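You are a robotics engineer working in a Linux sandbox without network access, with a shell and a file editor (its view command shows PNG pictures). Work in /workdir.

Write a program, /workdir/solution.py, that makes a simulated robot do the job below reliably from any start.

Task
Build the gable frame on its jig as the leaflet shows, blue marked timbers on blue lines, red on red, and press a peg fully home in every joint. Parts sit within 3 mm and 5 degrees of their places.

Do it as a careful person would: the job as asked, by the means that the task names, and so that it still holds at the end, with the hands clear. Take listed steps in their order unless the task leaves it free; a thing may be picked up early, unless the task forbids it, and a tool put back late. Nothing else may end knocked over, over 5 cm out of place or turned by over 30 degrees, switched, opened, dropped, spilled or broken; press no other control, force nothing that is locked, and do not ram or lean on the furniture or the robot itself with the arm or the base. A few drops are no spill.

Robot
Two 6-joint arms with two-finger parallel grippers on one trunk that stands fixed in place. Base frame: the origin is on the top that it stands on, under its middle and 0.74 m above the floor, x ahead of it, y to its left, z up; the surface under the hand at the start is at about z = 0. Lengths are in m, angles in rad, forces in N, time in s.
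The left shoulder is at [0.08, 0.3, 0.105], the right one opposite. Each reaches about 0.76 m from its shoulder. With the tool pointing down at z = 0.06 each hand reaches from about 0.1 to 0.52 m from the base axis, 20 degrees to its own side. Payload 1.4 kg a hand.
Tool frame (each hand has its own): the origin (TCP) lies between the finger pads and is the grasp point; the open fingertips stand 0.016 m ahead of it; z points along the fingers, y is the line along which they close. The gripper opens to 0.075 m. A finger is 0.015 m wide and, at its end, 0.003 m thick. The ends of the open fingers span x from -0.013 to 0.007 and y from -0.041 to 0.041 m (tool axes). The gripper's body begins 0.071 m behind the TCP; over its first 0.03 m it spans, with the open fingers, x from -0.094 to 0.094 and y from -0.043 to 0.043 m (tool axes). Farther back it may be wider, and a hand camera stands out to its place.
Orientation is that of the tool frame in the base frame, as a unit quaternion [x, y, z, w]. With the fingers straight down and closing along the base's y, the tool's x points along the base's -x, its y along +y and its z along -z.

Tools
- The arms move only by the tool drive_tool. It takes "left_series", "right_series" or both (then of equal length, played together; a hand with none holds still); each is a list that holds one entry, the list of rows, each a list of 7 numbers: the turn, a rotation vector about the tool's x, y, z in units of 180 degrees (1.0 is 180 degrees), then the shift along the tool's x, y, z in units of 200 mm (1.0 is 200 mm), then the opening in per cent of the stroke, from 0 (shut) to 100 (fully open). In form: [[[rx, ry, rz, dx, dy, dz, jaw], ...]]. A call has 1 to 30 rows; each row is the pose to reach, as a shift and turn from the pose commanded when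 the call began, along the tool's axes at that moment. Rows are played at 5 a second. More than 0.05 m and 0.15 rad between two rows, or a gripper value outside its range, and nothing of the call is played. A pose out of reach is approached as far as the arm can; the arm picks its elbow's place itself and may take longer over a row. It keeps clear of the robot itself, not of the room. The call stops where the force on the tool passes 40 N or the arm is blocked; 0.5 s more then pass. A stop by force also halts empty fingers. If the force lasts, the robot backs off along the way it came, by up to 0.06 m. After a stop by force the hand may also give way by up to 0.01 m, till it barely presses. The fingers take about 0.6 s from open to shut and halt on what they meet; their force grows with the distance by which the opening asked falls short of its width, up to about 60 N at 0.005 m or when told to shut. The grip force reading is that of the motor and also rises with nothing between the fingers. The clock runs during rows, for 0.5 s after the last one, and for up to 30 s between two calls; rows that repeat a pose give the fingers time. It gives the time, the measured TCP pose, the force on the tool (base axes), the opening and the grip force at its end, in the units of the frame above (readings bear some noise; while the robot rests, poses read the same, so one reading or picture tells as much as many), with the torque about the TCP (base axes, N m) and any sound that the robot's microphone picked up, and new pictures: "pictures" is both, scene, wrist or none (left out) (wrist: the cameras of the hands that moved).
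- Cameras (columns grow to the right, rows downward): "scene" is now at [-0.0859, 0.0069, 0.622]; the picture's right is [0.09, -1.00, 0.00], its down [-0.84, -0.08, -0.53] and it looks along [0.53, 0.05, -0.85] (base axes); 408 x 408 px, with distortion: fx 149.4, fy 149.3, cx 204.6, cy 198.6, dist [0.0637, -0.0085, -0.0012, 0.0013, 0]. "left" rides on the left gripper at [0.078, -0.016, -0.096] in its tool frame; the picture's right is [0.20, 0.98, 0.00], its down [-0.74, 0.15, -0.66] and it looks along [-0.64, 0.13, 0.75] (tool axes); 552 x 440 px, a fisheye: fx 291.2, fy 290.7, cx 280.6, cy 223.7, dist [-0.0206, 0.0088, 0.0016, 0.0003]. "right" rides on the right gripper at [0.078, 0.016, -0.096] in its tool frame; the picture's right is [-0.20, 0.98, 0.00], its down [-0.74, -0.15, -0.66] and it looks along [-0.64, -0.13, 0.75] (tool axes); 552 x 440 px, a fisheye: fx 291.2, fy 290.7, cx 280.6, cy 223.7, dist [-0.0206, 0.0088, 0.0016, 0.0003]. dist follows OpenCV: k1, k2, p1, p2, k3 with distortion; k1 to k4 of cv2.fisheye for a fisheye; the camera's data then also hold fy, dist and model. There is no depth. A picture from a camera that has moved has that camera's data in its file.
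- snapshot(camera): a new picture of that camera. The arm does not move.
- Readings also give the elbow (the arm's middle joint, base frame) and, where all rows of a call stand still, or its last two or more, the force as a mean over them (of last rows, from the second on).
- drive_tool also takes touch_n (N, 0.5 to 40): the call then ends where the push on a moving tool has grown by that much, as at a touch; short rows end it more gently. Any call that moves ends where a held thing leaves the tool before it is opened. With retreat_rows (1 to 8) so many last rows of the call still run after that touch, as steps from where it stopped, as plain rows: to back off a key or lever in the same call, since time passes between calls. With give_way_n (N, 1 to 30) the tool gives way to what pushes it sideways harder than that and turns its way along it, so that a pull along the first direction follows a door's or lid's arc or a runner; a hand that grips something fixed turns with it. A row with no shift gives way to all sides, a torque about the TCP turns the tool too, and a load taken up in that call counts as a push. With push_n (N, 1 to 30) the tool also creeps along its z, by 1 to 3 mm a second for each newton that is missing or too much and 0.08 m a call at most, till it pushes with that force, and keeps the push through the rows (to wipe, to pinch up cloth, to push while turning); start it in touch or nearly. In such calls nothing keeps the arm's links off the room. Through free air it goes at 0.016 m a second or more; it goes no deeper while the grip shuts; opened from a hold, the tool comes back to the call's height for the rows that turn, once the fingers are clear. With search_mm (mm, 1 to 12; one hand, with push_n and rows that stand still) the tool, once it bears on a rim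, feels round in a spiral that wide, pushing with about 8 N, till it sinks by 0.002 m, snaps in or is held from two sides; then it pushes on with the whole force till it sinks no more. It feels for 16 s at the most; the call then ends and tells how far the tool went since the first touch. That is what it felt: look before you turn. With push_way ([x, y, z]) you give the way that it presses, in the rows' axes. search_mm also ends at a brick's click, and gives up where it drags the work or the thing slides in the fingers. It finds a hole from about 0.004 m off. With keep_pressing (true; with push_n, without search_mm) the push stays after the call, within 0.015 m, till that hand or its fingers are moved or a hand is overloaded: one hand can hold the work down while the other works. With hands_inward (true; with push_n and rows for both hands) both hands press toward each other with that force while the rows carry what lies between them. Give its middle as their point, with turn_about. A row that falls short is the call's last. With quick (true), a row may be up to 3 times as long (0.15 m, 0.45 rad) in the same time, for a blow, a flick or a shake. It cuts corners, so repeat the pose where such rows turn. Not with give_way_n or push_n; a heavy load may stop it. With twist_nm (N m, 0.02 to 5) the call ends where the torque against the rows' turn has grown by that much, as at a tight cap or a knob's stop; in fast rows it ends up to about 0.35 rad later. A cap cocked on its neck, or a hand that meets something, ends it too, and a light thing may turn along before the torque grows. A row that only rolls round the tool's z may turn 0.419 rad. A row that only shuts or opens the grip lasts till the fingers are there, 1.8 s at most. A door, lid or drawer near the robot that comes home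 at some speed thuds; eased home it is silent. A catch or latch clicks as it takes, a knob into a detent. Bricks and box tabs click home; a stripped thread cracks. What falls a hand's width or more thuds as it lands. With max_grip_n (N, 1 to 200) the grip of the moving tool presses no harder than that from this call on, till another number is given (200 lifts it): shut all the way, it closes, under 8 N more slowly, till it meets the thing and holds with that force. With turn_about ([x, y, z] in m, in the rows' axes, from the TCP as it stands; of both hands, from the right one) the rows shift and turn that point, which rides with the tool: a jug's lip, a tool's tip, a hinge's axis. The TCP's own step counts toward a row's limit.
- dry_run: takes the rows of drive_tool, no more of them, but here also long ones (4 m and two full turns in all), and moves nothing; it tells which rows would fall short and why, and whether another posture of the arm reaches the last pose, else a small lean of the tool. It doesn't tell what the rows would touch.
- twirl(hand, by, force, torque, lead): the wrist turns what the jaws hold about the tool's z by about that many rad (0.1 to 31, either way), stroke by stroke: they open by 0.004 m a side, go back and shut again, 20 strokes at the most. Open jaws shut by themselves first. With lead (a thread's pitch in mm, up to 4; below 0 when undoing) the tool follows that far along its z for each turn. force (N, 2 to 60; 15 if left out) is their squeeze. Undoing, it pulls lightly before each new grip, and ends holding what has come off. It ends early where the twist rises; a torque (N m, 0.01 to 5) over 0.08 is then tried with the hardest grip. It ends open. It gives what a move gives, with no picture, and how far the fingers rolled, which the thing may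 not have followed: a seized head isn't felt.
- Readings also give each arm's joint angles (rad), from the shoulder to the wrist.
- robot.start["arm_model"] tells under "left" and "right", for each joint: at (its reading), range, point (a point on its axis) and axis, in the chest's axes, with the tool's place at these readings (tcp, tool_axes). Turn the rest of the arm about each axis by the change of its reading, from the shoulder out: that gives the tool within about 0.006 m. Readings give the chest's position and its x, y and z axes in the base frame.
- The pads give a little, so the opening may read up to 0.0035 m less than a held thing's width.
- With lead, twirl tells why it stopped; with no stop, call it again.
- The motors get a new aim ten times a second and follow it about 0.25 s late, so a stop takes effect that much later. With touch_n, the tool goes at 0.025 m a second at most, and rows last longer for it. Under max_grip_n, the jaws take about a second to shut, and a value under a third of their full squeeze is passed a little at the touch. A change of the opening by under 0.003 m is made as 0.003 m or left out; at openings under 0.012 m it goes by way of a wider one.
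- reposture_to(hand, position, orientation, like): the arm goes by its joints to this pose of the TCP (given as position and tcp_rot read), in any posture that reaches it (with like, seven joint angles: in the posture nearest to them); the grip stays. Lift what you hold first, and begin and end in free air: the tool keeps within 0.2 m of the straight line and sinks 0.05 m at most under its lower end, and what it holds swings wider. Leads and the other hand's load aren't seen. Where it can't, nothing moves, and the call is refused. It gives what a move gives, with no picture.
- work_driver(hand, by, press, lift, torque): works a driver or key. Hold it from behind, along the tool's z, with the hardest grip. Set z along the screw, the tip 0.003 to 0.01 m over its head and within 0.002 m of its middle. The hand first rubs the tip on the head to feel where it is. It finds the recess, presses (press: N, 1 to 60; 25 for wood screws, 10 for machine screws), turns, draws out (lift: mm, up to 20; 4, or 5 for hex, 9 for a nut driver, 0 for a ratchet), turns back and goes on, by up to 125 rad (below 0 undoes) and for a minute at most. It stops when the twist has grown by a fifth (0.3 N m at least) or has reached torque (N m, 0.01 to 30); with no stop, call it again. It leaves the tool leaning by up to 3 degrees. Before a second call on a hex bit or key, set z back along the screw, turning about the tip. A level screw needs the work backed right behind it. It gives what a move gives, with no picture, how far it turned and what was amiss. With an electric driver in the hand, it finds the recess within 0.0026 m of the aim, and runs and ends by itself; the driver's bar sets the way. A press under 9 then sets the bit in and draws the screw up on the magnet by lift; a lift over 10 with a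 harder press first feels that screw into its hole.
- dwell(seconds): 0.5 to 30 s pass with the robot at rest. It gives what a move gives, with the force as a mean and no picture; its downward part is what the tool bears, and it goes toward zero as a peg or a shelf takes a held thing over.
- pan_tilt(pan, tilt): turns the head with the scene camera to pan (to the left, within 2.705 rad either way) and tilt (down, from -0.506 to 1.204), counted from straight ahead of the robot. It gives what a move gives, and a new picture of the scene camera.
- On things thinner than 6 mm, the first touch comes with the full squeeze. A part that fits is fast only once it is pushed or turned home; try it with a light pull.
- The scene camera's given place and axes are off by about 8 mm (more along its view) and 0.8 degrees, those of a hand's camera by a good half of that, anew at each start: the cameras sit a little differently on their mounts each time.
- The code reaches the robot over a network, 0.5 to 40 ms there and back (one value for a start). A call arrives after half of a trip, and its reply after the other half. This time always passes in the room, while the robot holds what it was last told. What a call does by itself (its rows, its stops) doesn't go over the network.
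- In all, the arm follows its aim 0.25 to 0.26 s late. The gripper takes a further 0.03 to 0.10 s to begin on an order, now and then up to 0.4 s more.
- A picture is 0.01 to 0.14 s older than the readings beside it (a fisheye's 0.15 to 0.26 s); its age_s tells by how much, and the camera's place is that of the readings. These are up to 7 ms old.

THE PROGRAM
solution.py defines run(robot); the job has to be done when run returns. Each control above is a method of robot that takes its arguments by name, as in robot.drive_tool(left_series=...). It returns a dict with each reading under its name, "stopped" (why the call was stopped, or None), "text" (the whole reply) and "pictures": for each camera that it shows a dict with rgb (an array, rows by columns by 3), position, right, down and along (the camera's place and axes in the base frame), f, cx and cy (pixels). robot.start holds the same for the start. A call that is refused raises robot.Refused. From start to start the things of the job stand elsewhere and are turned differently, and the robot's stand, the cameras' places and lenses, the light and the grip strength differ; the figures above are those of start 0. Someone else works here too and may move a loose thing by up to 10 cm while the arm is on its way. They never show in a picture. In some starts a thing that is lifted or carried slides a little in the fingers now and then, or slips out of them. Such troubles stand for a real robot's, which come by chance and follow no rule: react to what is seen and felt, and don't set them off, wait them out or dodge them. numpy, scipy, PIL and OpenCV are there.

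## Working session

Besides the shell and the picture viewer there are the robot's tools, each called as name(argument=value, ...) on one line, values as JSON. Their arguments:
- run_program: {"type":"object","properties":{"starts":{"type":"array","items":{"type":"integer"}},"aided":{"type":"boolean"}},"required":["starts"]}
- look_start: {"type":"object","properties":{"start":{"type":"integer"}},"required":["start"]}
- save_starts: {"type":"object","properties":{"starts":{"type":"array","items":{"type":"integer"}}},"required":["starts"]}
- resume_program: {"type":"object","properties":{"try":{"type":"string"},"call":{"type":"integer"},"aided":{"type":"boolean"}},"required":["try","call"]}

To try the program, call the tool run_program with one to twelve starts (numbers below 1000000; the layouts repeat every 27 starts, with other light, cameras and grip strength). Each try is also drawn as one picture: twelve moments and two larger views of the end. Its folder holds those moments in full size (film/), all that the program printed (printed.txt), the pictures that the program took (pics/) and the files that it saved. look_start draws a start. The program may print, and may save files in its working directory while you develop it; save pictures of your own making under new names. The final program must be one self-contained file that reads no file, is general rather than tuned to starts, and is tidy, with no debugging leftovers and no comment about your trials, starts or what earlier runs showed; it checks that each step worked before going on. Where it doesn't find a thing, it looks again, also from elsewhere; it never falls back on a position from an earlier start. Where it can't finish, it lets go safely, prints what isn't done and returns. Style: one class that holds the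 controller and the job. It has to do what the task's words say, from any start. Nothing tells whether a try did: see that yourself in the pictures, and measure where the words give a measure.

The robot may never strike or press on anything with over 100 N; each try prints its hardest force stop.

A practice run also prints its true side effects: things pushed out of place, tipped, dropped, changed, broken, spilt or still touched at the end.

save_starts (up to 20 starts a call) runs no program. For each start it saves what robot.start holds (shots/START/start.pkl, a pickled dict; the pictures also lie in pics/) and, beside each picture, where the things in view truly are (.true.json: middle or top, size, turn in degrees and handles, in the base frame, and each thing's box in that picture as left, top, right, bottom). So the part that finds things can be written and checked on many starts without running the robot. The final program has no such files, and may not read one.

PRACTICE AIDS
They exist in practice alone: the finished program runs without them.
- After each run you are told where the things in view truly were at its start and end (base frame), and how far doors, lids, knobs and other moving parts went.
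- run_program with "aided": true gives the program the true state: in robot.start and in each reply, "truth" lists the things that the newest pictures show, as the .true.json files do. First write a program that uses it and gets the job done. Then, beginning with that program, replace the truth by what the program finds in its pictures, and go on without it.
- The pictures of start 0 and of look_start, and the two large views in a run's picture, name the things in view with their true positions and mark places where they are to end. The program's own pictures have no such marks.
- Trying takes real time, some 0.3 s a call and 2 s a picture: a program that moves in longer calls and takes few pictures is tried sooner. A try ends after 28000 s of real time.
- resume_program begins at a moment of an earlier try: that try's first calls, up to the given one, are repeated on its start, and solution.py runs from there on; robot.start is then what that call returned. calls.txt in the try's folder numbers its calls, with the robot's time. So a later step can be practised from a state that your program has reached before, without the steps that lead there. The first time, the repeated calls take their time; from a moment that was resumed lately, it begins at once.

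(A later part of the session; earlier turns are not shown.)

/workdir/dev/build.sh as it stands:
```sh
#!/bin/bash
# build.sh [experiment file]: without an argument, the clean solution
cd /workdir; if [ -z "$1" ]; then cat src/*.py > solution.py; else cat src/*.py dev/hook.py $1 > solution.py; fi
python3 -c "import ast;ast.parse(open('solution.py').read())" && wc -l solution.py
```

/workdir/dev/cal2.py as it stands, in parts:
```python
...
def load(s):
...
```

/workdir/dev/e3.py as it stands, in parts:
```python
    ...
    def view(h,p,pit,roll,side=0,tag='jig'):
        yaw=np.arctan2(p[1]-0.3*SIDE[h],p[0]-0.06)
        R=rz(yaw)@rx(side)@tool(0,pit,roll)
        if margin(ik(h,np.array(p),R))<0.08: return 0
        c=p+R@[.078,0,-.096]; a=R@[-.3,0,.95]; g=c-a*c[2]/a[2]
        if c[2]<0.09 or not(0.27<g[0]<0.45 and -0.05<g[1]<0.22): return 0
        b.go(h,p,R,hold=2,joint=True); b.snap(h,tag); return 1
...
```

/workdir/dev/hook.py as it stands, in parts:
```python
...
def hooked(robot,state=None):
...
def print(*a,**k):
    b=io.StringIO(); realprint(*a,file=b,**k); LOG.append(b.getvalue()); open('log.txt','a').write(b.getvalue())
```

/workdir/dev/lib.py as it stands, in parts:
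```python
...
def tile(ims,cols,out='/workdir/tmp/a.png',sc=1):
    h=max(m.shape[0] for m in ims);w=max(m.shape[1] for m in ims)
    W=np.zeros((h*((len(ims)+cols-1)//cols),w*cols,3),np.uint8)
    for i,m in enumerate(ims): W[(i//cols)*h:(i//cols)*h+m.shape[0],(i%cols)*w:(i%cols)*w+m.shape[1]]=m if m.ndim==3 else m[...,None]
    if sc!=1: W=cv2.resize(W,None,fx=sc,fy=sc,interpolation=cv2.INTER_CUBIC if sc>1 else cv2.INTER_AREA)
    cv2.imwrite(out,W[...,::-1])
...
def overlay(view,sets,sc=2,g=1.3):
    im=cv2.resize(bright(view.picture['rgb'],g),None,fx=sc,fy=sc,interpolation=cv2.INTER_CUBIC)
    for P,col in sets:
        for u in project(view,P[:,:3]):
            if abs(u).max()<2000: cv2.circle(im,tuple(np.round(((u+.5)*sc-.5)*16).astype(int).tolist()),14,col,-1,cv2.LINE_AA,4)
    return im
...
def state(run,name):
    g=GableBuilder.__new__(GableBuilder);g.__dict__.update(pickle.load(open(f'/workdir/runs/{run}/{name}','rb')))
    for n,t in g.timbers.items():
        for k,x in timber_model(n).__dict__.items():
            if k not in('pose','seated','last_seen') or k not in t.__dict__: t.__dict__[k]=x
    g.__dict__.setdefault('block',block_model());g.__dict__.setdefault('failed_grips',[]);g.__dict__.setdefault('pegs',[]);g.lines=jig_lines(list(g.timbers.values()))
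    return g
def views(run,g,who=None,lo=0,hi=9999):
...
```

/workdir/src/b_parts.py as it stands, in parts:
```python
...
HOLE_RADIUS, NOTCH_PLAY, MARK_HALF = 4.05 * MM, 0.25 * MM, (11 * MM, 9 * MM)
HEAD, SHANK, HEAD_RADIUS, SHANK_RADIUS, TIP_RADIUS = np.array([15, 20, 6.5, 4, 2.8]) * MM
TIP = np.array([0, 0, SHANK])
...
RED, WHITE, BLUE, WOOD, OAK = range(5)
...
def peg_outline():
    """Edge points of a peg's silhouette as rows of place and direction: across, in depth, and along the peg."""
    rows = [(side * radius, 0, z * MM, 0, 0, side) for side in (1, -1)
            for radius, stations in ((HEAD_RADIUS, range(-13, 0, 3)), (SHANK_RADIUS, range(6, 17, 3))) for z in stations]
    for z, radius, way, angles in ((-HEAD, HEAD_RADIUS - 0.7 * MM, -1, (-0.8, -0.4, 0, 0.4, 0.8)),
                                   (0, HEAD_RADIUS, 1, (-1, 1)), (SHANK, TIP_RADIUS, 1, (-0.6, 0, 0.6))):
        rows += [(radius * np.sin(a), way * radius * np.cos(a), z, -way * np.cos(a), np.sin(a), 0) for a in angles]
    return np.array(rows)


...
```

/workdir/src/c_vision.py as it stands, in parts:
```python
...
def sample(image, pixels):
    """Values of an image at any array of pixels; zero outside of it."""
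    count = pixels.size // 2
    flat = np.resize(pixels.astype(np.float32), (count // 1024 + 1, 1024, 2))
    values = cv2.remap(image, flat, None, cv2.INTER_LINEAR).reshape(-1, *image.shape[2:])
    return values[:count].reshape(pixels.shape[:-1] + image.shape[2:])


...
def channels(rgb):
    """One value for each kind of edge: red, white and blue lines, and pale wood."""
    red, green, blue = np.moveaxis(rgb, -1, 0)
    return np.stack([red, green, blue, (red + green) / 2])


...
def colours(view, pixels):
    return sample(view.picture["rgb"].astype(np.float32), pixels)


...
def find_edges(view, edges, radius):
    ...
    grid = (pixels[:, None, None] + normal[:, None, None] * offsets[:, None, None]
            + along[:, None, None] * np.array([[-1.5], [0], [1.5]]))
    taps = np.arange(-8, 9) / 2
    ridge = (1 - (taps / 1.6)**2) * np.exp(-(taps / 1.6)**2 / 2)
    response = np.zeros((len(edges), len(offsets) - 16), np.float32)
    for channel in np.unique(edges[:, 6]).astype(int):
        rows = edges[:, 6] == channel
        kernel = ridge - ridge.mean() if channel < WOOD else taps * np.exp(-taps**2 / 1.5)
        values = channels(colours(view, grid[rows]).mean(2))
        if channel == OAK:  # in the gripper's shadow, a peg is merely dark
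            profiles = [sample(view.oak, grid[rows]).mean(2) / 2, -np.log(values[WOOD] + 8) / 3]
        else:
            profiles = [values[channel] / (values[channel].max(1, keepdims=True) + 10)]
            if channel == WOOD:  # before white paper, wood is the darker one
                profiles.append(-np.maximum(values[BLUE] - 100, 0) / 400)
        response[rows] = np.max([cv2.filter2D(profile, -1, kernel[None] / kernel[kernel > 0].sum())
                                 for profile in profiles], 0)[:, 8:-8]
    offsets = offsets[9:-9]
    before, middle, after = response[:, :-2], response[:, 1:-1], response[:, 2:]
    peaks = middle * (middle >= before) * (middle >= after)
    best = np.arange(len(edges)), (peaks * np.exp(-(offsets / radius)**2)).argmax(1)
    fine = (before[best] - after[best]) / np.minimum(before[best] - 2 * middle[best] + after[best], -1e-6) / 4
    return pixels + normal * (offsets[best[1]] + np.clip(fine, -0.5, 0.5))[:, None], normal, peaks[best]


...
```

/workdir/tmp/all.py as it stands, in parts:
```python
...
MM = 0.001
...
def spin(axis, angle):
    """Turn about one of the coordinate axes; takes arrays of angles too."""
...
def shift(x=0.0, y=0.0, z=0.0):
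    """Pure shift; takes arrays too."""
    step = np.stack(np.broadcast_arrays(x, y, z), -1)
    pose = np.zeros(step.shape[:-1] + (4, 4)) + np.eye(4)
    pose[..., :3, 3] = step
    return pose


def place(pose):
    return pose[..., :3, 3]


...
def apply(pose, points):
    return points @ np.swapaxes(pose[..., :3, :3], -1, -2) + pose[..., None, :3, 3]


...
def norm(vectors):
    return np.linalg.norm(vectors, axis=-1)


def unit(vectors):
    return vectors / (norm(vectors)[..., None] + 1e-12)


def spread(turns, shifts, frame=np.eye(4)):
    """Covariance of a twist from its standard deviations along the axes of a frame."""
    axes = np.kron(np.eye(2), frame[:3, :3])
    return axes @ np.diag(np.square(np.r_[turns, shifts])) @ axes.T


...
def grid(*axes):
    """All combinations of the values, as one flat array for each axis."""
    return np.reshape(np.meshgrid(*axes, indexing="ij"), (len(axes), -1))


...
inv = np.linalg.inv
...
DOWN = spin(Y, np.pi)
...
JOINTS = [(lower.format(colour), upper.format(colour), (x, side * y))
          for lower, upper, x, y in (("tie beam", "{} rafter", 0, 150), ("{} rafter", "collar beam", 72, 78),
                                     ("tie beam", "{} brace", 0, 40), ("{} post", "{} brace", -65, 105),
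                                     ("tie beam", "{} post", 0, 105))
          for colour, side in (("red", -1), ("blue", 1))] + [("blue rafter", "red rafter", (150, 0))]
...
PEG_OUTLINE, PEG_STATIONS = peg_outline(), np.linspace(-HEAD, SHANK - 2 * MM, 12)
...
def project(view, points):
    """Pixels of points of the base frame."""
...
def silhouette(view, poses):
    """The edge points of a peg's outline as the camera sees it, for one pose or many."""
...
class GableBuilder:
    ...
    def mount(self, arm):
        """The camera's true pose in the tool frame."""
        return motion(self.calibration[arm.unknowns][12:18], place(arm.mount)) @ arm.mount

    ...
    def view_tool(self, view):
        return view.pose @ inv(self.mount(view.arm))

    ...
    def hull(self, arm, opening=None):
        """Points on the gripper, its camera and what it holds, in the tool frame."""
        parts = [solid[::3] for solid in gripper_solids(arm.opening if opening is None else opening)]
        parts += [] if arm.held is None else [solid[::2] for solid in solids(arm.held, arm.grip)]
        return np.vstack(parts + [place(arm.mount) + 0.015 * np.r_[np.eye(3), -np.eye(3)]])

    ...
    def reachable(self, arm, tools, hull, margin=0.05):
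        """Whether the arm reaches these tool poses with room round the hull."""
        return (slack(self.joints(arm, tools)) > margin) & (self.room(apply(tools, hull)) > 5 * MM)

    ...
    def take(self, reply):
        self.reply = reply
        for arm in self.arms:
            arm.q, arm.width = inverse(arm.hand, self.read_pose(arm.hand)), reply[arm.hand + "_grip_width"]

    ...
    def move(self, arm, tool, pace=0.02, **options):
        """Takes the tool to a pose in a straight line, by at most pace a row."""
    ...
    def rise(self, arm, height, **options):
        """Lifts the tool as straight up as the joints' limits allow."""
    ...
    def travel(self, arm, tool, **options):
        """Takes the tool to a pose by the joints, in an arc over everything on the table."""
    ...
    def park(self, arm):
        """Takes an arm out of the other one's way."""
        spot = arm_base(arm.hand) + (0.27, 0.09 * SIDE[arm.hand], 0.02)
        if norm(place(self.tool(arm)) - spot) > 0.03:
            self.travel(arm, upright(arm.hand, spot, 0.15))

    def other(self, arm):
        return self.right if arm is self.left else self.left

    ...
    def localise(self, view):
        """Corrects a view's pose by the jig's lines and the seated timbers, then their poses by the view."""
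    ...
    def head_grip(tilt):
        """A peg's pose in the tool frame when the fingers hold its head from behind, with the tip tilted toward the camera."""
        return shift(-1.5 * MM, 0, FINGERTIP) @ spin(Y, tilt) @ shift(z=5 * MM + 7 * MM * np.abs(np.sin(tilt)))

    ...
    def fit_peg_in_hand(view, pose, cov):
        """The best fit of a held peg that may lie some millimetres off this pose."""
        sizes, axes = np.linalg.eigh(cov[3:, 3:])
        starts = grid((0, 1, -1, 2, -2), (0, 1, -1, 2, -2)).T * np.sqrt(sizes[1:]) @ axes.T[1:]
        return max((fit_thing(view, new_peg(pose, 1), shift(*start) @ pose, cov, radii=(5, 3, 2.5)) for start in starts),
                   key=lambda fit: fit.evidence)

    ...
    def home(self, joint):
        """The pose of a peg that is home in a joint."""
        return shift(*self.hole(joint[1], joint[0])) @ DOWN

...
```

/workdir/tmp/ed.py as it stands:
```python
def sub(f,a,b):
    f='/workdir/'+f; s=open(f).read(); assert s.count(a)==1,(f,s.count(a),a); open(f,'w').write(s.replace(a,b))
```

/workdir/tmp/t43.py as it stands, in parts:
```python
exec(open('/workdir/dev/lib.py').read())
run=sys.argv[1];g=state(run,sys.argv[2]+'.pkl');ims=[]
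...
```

View /workdir/tmp/a.png

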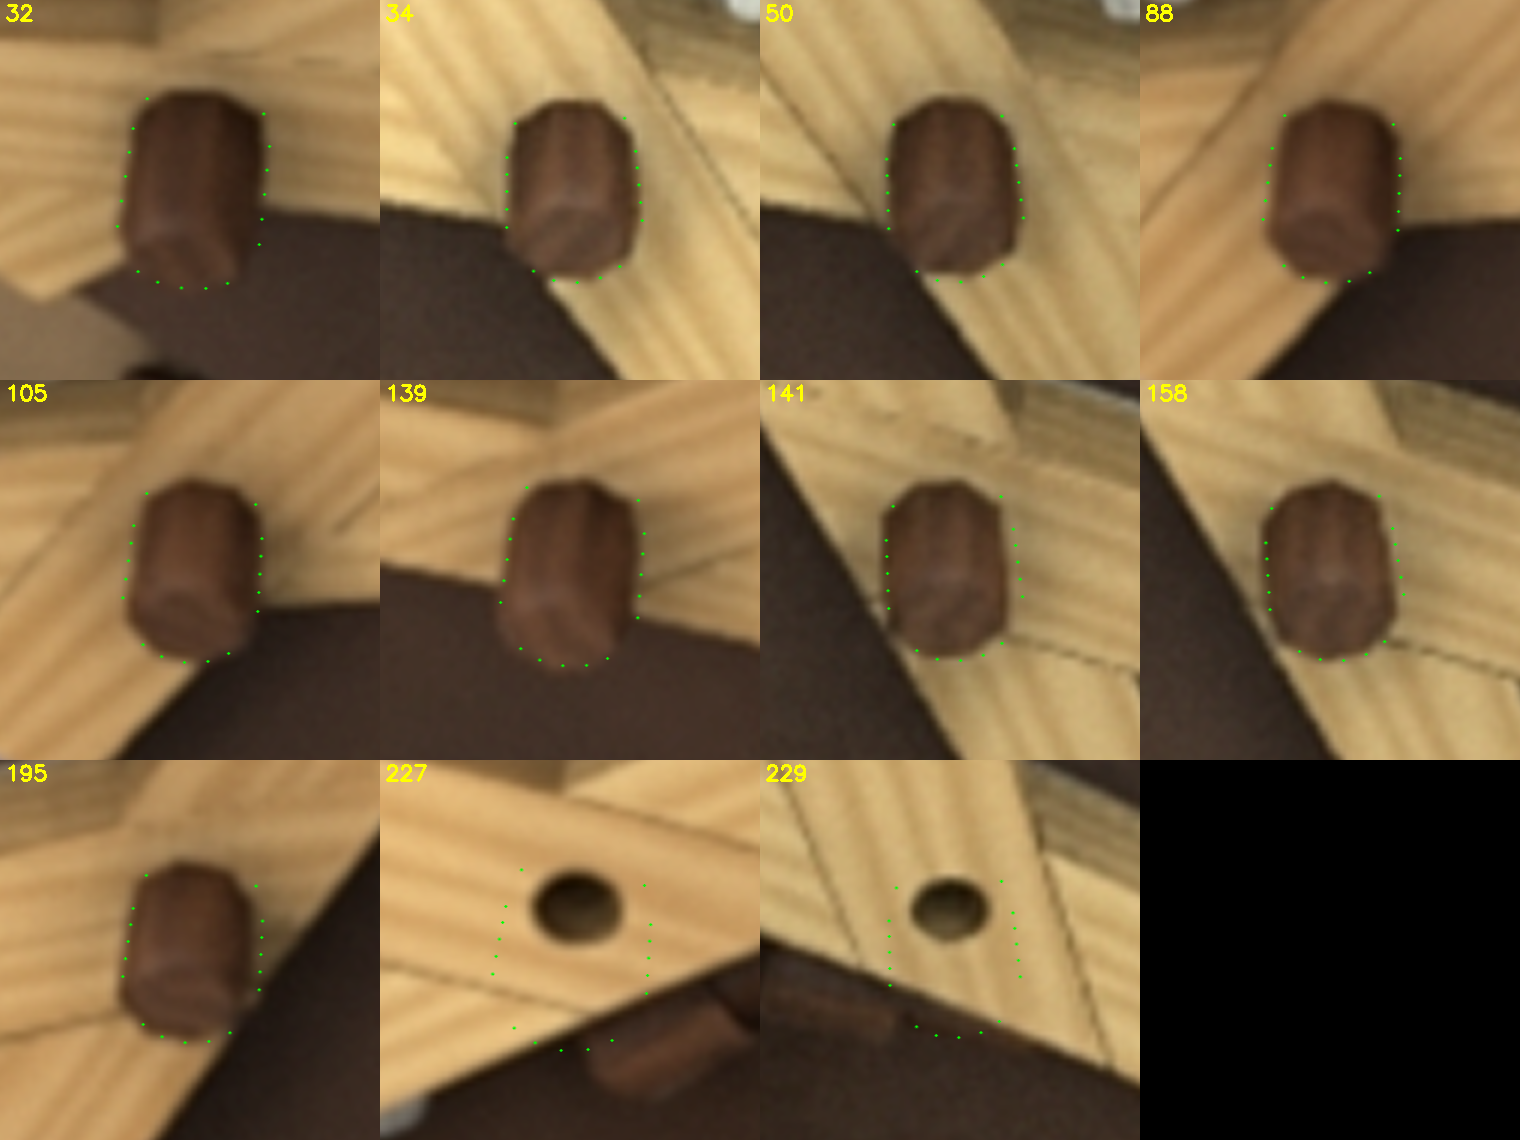

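```bash
cd /workdir; sed -n '/^peg 195/,/^peg 227/p' runs/028_start5/log.txt | grep '^     [0-9]' | cut -c1-80; cat > tmp/t44.py <<'E'
exec(open('/workdir/dev/lib.py').read())
run='028_start5';g=state(run,'p3.pkl');g.pegs=[];ims=[]
for n,tilt in ((11,.55),(60,.26),(116,.4),(168,.26),(207,.26)):
    h=pickle.load(open(f'/workdir/runs/{run}/h{n}.pkl','rb'))
    vr,vl,vs=views(run,g,None,n-4,n)[-3:]
    r0=vr.pose.copy();l0=vl.pose.copy()
    for v in (vr,vl):
        v.arm.held=None
        try: g.localise(v)
        except Trouble: print('no loc',v.n)
    P=g.view_tool(vr)@vr.grip; target=P@spin(Z,np.pi/2)@inv(g.head_grip(tilt))
    ax=P[:3,2]
    print(n,'mend r',(place(vr.pose)-place(r0))*1e3,'l',(place(vl.pose)-place(l0))*1e3)
    print('   left-target along',(place(h['tool'])-place(target))@ax*1e3,'right moved along',(place(h['pose']@inv(g.mount(g.right))@vr.grip)-place(P))@ax*1e3,
      'seen-pred in right',(place(h['tool']@h['got'])-place(h['pose']@inv(g.mount(g.right))@vr.grip))@ax*1e3)
    vs.pose=h['pose']
    for v,sets in ((vl,[(silhouette(vl,P),(0,255,0))]),(vs,[(silhouette(vs,h['tool']@h['grip']),(0,255,0)),(silhouette(vs,h['tool']@h['got']),(255,0,255))])):
        im=overlay(v,sets,3,1.7);c=(project(v,place(P))*3).astype(int)
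        im=im[c[1]-160:c[1]+160,c[0]-150:c[0]+150].copy();cv2.putText(im,str(v.n),(5,20),0,.7,(255,255,0),2);ims.append(im)
V=[]
for v in views(run,g,None,210,218):
    tool=g.view_tool(v);im=overlay(v,[(silhouette(v,tool@v.grip),(255,0,255))],4,1.7);c=(project(v,place(tool@shift(z=.03)))*4).astype(int)
    im=im[c[1]-190:c[1]+130,c[0]-150:c[0]+150].copy();cv2.putText(im,str(v.n),(5,20),0,.7,(255,255,0),2);V.append(im)
tile(ims[::2]+ims[1::2]+V[:5],5)
E
python3 tmp/t44.py
```

```text
     210 [ 1.4  0.6 45.7] [0.8, 0.6, -0.1]
     211 [ 1.   0.1 27.5] [2.9, -3.7, 1.6]
     214 [-1.4  2.8 17.5] [0.7, -2.1, 1.9]
     224 [ 18.9 -21.9 -12.8] [-3.0, 2.0, 1.5]
11 mend r [ 0.34   1.445 -0.11 ] l [ 0.412  0.252 -0.9  ]
   left-target along 2.2673347052242456 right moved along 0.8746924513756753 seen-pred in right -4.8175387667100615
60 mend r [ 0.557  1.3   -0.39 ] l [ 0.697 -0.326 -1.126]
   left-target along 2.9687032079342606 right moved along -0.4113473278109705 seen-pred in right 3.3795110287896524
116 mend r [ 0.602 -0.311 -1.458] l [ 0.577 -0.328 -0.989]
   left-target along 1.5300915799218582 right moved along -0.07515410744999412 seen-pred in right -1.866769658065163
168 mend r [0.985 1.283 0.978] l [ 0.63   0.426 -0.876]
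   left-target along -0.41655880488874597 right moved along -1.1119996567431705 seen-pred in right 0.8569132927801397
207 mend r [ 0.485  0.588 -0.103] l [ 0.964  0.362 -1.3  ]
   left-target along 2.361994632269877 right moved along 1.4662805220299295 seen-pred in right 2.8893937464329924
```

View /workdir/tmp/a.png

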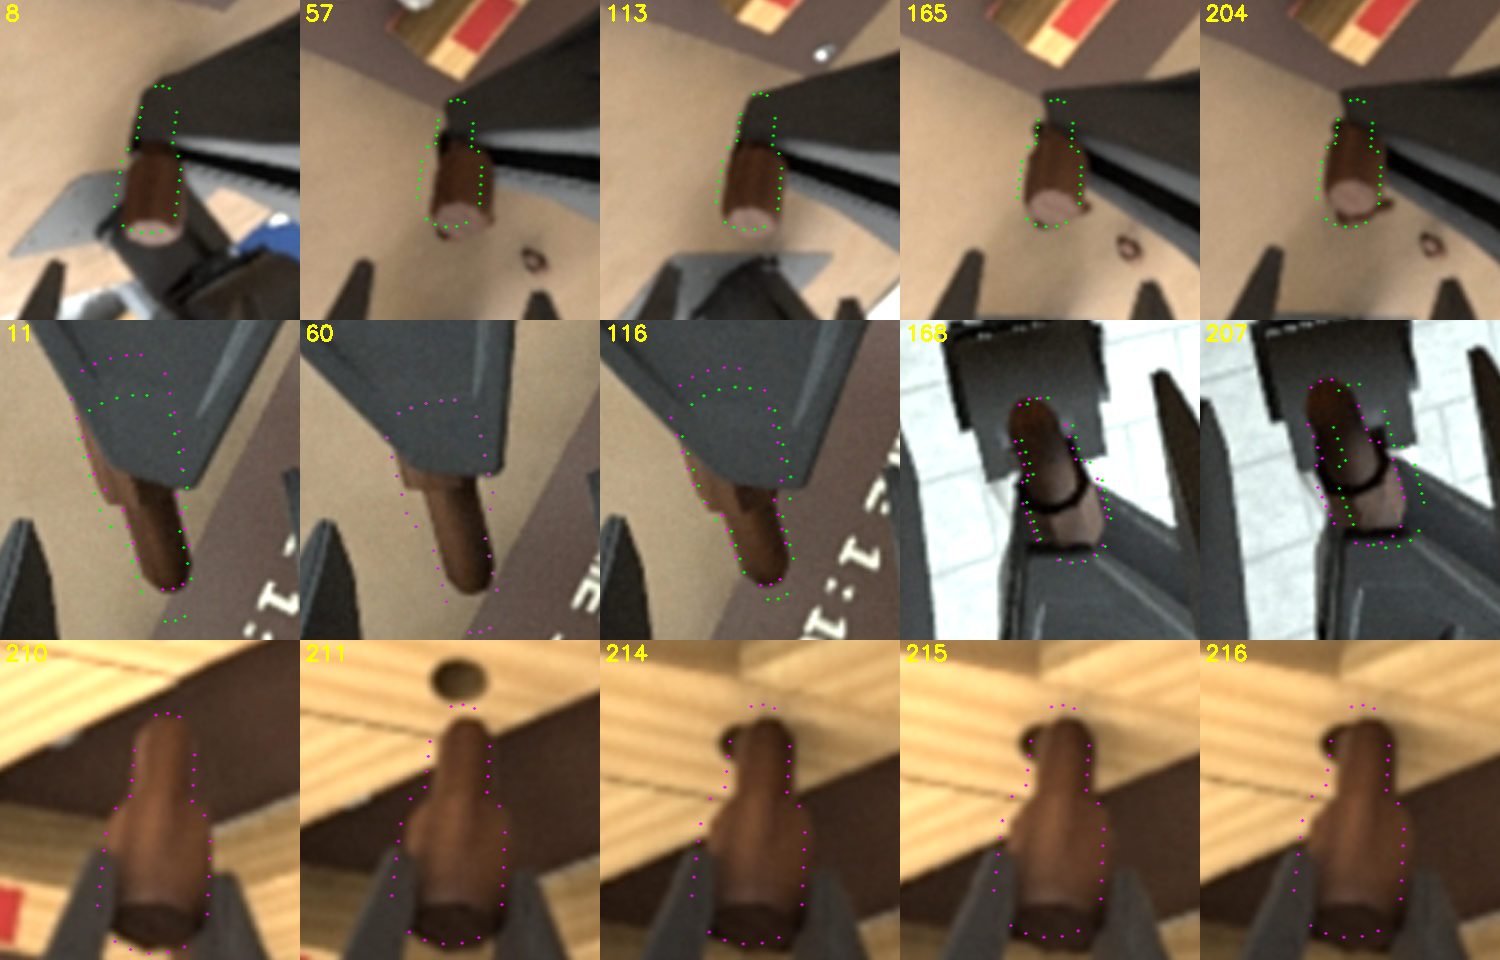

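```bash
cd /workdir; cat > dev/x12.py <<'E'
def run(robot):
    g=hooked(robot,'028_start{}/p3.pkl'); g.take(robot.start)
    for arm,joint in ((g.left,JOINTS[1]),(g.left,JOINTS[3]),(g.right,JOINTS[0]),(g.right,JOINTS[2])):
        g.park(g.other(arm)); P=place(g.home(joint)); arm.opening=0.075
        az,pitch,d,h=grid(np.arange(0,6.28,.1),np.arange(.9,1.6,.1),(.06,.075,.09),(.058,.07))
        R=spin(Z,az)@spin(Y,-pitch)@DOWN
        eye=np.c_[P[0]-d*np.cos(az),P[1]-d*np.sin(az),h]
        tools=R.copy(); tools[:,:3,3]=eye-apply(R,place(g.mount(arm))[None])[:,0]
        ok=g.reachable(arm,tools,g.hull(arm),.06)&(apply(tools,g.hull(arm))[...,2].min(1)>.04)
        loc=apply(inv(tools@g.mount(arm)),P[None])[:,0]
        ok&=np.arctan2(abs(loc[:,1]),loc[:,2])<.62
        print(joint,ok.sum())
        if not ok.any(): continue
        i=np.argmin(np.where(ok,(h-.032)/d+3*d,9)); print(az[i],pitch[i],d[i],h[i])
        try:
            g.travel(arm,shift(z=.03)@tools[i]); g.move(arm,tools[i],look=True); g.rise(arm,.04)
        except Trouble as e: print(e)
E
dev/build.sh dev/x12.py
```

```text
1883 solution.py
```

resume_program(try="028_start5", call=433)

```text
start 5: the program ran to its end; ended at 1139 s after 13 calls; force stops 0; side effects: none; picture: runs/029_start5/film.png
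truly, at the start (base frame, m): tie beam middle [0.366, 0.273, 0.01], turned -1.0 degrees; collar beam middle [0.296, 0.436, 0.01], turned -4.0 degrees; blue marked post middle [0.459, 0.533, 0.01], turned -26.0 degrees; blue marked brace middle [0.286, -0.284, 0.01], turned 1.0 degrees; blue marked rafter middle [0.369, -0.23, 0.01], turned -1.0 degrees; red marked post middle [0.465, -0.275, 0.01], turned 0.0 degrees; red marked brace middle [0.575, 0.394, 0.01], turned -13.0 degrees; red marked rafter middle [0.354, 0.33, 0.01], turned -4.0 degrees; oak peg middle [0.636, -0.271, 0.007], turned 82.0 degrees; oak peg middle [0.168, -0.408, 0.007], turned -118.0 degrees; oak peg middle [0.158, -0.304, 0.007], turned 76.0 degrees; oak peg middle [0.169, -0.21, 0.007], turned -67.0 degrees; oak peg middle [0.117, -0.051, 0.007], turned -73.0 degrees; oak peg middle [0.47, -0.444, 0.007], turned 47.0 degrees; oak peg middle [0.441, -0.187, 0.007], turned -168.0 degrees; oak peg middle [0.348, -0.483, 0.007], turned -123.0 degrees
truly, at the end (base frame, m): tie beam middle [0.369, 0.031, 0.022], turned -90.0 degrees; collar beam middle [0.441, 0.031, 0.022], turned -90.0 degrees; blue marked post middle [0.306, 0.135, 0.022], turned 0.0 degrees; blue marked brace middle [0.336, 0.102, 0.022], turned -44.0 degrees; blue marked rafter middle [0.431, 0.118, 0.022], turned -45.0 degrees; red marked post middle [0.306, -0.075, 0.022], turned 0.0 degrees; red marked brace middle [0.336, -0.042, 0.022], turned 45.0 degrees; red marked rafter middle [0.432, -0.057, 0.022], turned 45.0 degrees; oak peg middle [0.636, -0.271, 0.007], turned 82.0 degrees; oak peg middle [0.158, -0.304, 0.007], turned 76.0 degrees; oak peg middle [0.169, -0.21, 0.007], turned -67.0 degrees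; oak peg middle [0.117, -0.051, 0.007], turned -73.0 degrees; oak peg middle [0.441, -0.047, 0.03], turned 57.0 degrees; oak peg middle [0.441, -0.187, 0.007], turned -168.0 degrees; oak peg middle [0.54, -0.359, 0.007], turned -29.0 degrees; oak peg middle [0.441, 0.109, 0.03], turned 83.0 degrees
```

```bash
cd /workdir; cat runs/029_start5/log.txt; cat > tmp/t45.py <<'E'
exec(open('/workdir/dev/lib.py').read())
g=state('028_start5','p3.pkl');ims=[]
for v in views('029_start5',g):
    try: g.localise(v)
    except Trouble: print('no')
    H=min((g.home(j) for j in JOINTS[:4]),key=lambda H:norm(place(H)-place(v.pose)))
    print(norm(place(H)-place(v.pose)),place(v.pose)[2])
    im=overlay(v,[(silhouette(v,H)[PEG_OUTLINE[:,2]<=0],(0,255,0))],5,1.6);c=np.clip((project(v,place(H)+(0,0,.006))*5).astype(int),350,[2760-350,2200-300])
    im=im[c[1]-300:c[1]+300,c[0]-350:c[0]+350].copy();cv2.putText(im,str(v.n),(5,20),0,.7,(255,255,0),2);ims.append(im)
tile(ims,2)
E
python3 tmp/t45.py
```

```text
('tie beam', 'blue rafter', (0, 150)) 266
0.0 1.0 0.09 0.058
('blue rafter', 'collar beam', (72, 78)) 248
0.0 1.0 0.09 0.058
('tie beam', 'red rafter', (0, -150)) 265
0.0 1.0 0.09 0.058
('red rafter', 'collar beam', (72, -78)) 254
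0.0 1.0 0.09 0.058
0.0917766511522501 0.055372273624314086
0.07930793237249548 0.057756333594871916
0.09328038091308058 0.05642004379266434
0.07698712550259837 0.05649004075620294
```

View /workdir/tmp/a.png

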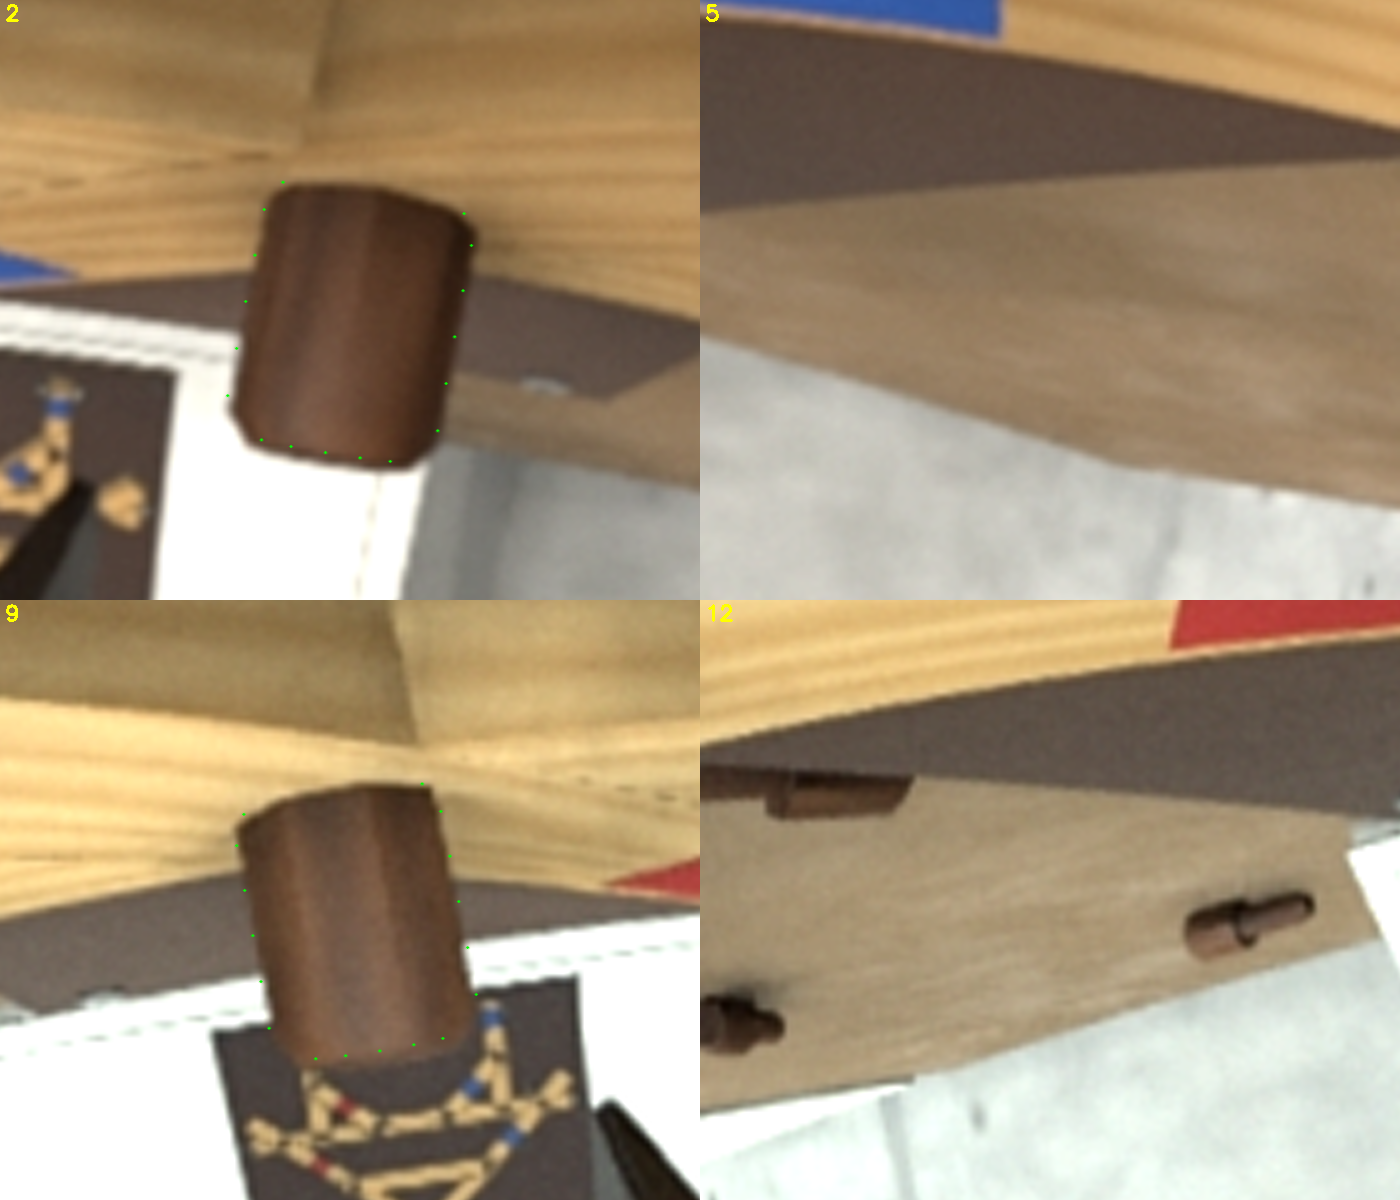

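```bash
cd /workdir
cat > tmp/t46.py <<'E'
exec(open('/workdir/dev/lib.py').read())
run='028_start5';g=state(run,'p3.pkl');ims=[]
for lo,hi in ((14,16),(63,70),(119,121),(171,179),(210,216)):
    V=[v for v in views(run,g,None,lo,hi) if v.held=='peg'];grip=V[-1].grip@shift(z=MM)
    for v in V:
        tool=g.view_tool(v);tip,axes=apply(tool@grip,TIP[None])[0],tool.copy()
        axes[:3,2]=unit(tip-place(v.pose));axes[:3,0]=unit(np.cross(axes[:3,1],axes[:3,2]))
        fit=g.fit_peg_in_hand(v,tool@grip,spread([0.01]*3,[2*MM,.7*MM,.01*MM],axes))
        print(v.n,round(tip[2]*1e3-32),fit.count,round(fit.share,2),((apply(fit.pose,TIP[None])[0]-tip)@axes[:3,:2]*1e3).round(1),end=' | ')
        im=overlay(v,[(silhouette(v,fit.pose),(0,255,0))],4,1.7);c=(project(v,place(tool@shift(z=.027)))*4).astype(int)
        im=im[c[1]-170:c[1]+150,c[0]-90:c[0]+90].copy();cv2.putText(im,str(v.n),(5,20),0,.7,(255,255,0),2);ims.append(im)
    print()
tile(ims,9)
E
python3 - <<'E'
import sys; sys.path.insert(0,'/workdir/tmp')
from ed import sub
sub('src/b_parts.py','np.array([15, 20, 6.5, 4, 2.8])','np.array([16, 19, 6.5, 4, 2.8])')
sub('src/b_parts.py','range(-13, 0, 3)), (SHANK_RADIUS, range(6, 17, 3))','range(-13, 0, 3)), (SHANK_RADIUS, range(6, 16, 3))')
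sub('src/b_parts.py','(-HEAD, HEAD_RADIUS - 0.7 * MM, -1,','(-HEAD, HEAD_RADIUS - MM, -1,')
E
python3 tmp/t46.py; python3 - <<'E'
import sys; sys.path.insert(0,'/workdir/tmp')
from ed import sub
sub('src/c_vision.py','''        values = channels(colours(view, grid[rows]).mean(2))
        if channel == OAK:  # in the gripper's shadow, a peg is merely dark
            profiles = [sample(view.oak, grid[rows]).mean(2) / 2, -np.log(values[WOOD] + 8) / 3]
        else:
            profiles = [values[channel] / (values[channel].max(1, keepdims=True) + 10)]
            if channel == WOOD:  # before white paper, wood is the darker one
                profiles.append(-np.maximum(values[BLUE] - 100, 0) / 400)
        response[rows] = np.max([cv2.filter2D(profile, -1, kernel[None] / kernel[kernel > 0].sum())
                                 for profile in profiles], 0)[:, 8:-8]
''','''        values = channels(colours(view, grid[rows]).mean(2))
        if channel == OAK:  # in the gripper's shadow, a peg is merely dark
            profiles = [sample(view.oak, grid[rows]).mean(2) / 2, -np.log(values[WOOD] + 8) / 3, *values[:WOOD]]
        else:
            profiles = [values[channel] / (values[channel].max(1, keepdims=True) + 10)]
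            if channel == WOOD:  # before white paper, wood is the darker one
                profiles.append(-np.maximum(values[BLUE] - 100, 0) / 400)
        steps = np.array([cv2.filter2D(profile, -1, kernel[None] / kernel[kernel > 0].sum()) for profile in profiles])
        if channel == OAK:  # tint and darkness tell a peg's edge from others; the plain colours place it best
            likely = np.clip(cv2.dilate(steps[:2].max(0), np.ones((1, 5))) / 0.08 - 0.3, 0, 1)
            steps = [likely * np.linalg.norm(steps[2:], axis=0) / (values[WOOD].max(1, keepdims=True) + 40)]
        response[rows] = np.max(steps, 0)[:, 8:-8]
''')
E
echo NEW; python3 tmp/t46.py
```

```text
14 25 0 0.0 [-3.7 -0.7] | 15 5 10 0.71 [-0.5  0.2] | 16 5 11 0.79 [-0.9  0.2] | 
63 31 9 0.75 [ 1.3 -0.6] | 64 11 10 0.77 [1.1 0.6] | 67 1 10 0.83 [-0.  -0.2] | 68 20 8 0.73 [-0.   0.1] | 69 2 9 0.82 [0.2 0.1] | 70 2 10 0.83 [ 1.  -0.3] | 
119 27 11 0.79 [-0.2  0.2] | 120 3 12 0.86 [-0.5 -0.2] | 121 3 10 0.71 [-0.6  0.2] | 
171 26 11 0.69 [-0.3  0.5] | 172 7 10 0.71 [-2.1  0.8] | 173 6 9 0.64 [-1.6  0.8] | 176 0 11 0.79 [-1.9  0.8] | 177 20 9 0.56 [-0.2  0.4] | 178 3 11 0.79 [-2.   0.9] | 179 1 9 0.6 [-0.4  1. ] | 
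210 22 10 0.59 [-1.1  0.3] | 211 4 9 0.56 [-1.5  1.3] | 214 -6 14 0.82 [-1.8  1.1] | 215 -6 13 0.81 [-1.9  1.3] | 216 -6 13 0.81 [-1.8  1.3] | 
NEW
14 25 11 0.79 [0.1 0.4] | 15 5 13 0.93 [ 0.6 -0.1] | 16 5 13 0.93 [ 0.6 -0.1] | 
63 31 10 0.83 [ 1.2 -0.2] | 64 11 10 0.77 [1.2 0. ] | 67 1 11 0.92 [ 0.8 -0.2] | 68 20 11 1.0 [ 0.9 -0. ] | 69 2 12 1.0 [ 0.9 -0.2] | 70 2 12 0.92 [ 1.3 -0.1] | 
119 27 13 0.93 [-0.3  0. ] | 120 3 13 0.87 [-0.5 -0.2] | 121 3 13 0.93 [-0.4 -0. ] | 
171 26 9 0.56 [-0.2  0.5] | 172 7 13 0.81 [-0.2  0.8] | 173 6 12 0.75 [-0.2  0.6] | 176 0 12 0.8 [-1.3  0.4] | 177 20 8 0.57 [-1.5  0.7] | 178 3 11 0.79 [-1.5  0.8] | 179 1 12 0.75 [-0.8  0.5] | 
210 22 12 0.71 [-1.5  0.9] | 211 4 11 0.65 [-1.6  0.9] | 214 -6 15 0.88 [-1.9  1.1] | 215 -6 16 0.94 [-1.7  1.1] | 216 -6 16 1.0 [-1.6  1.4] | 
```

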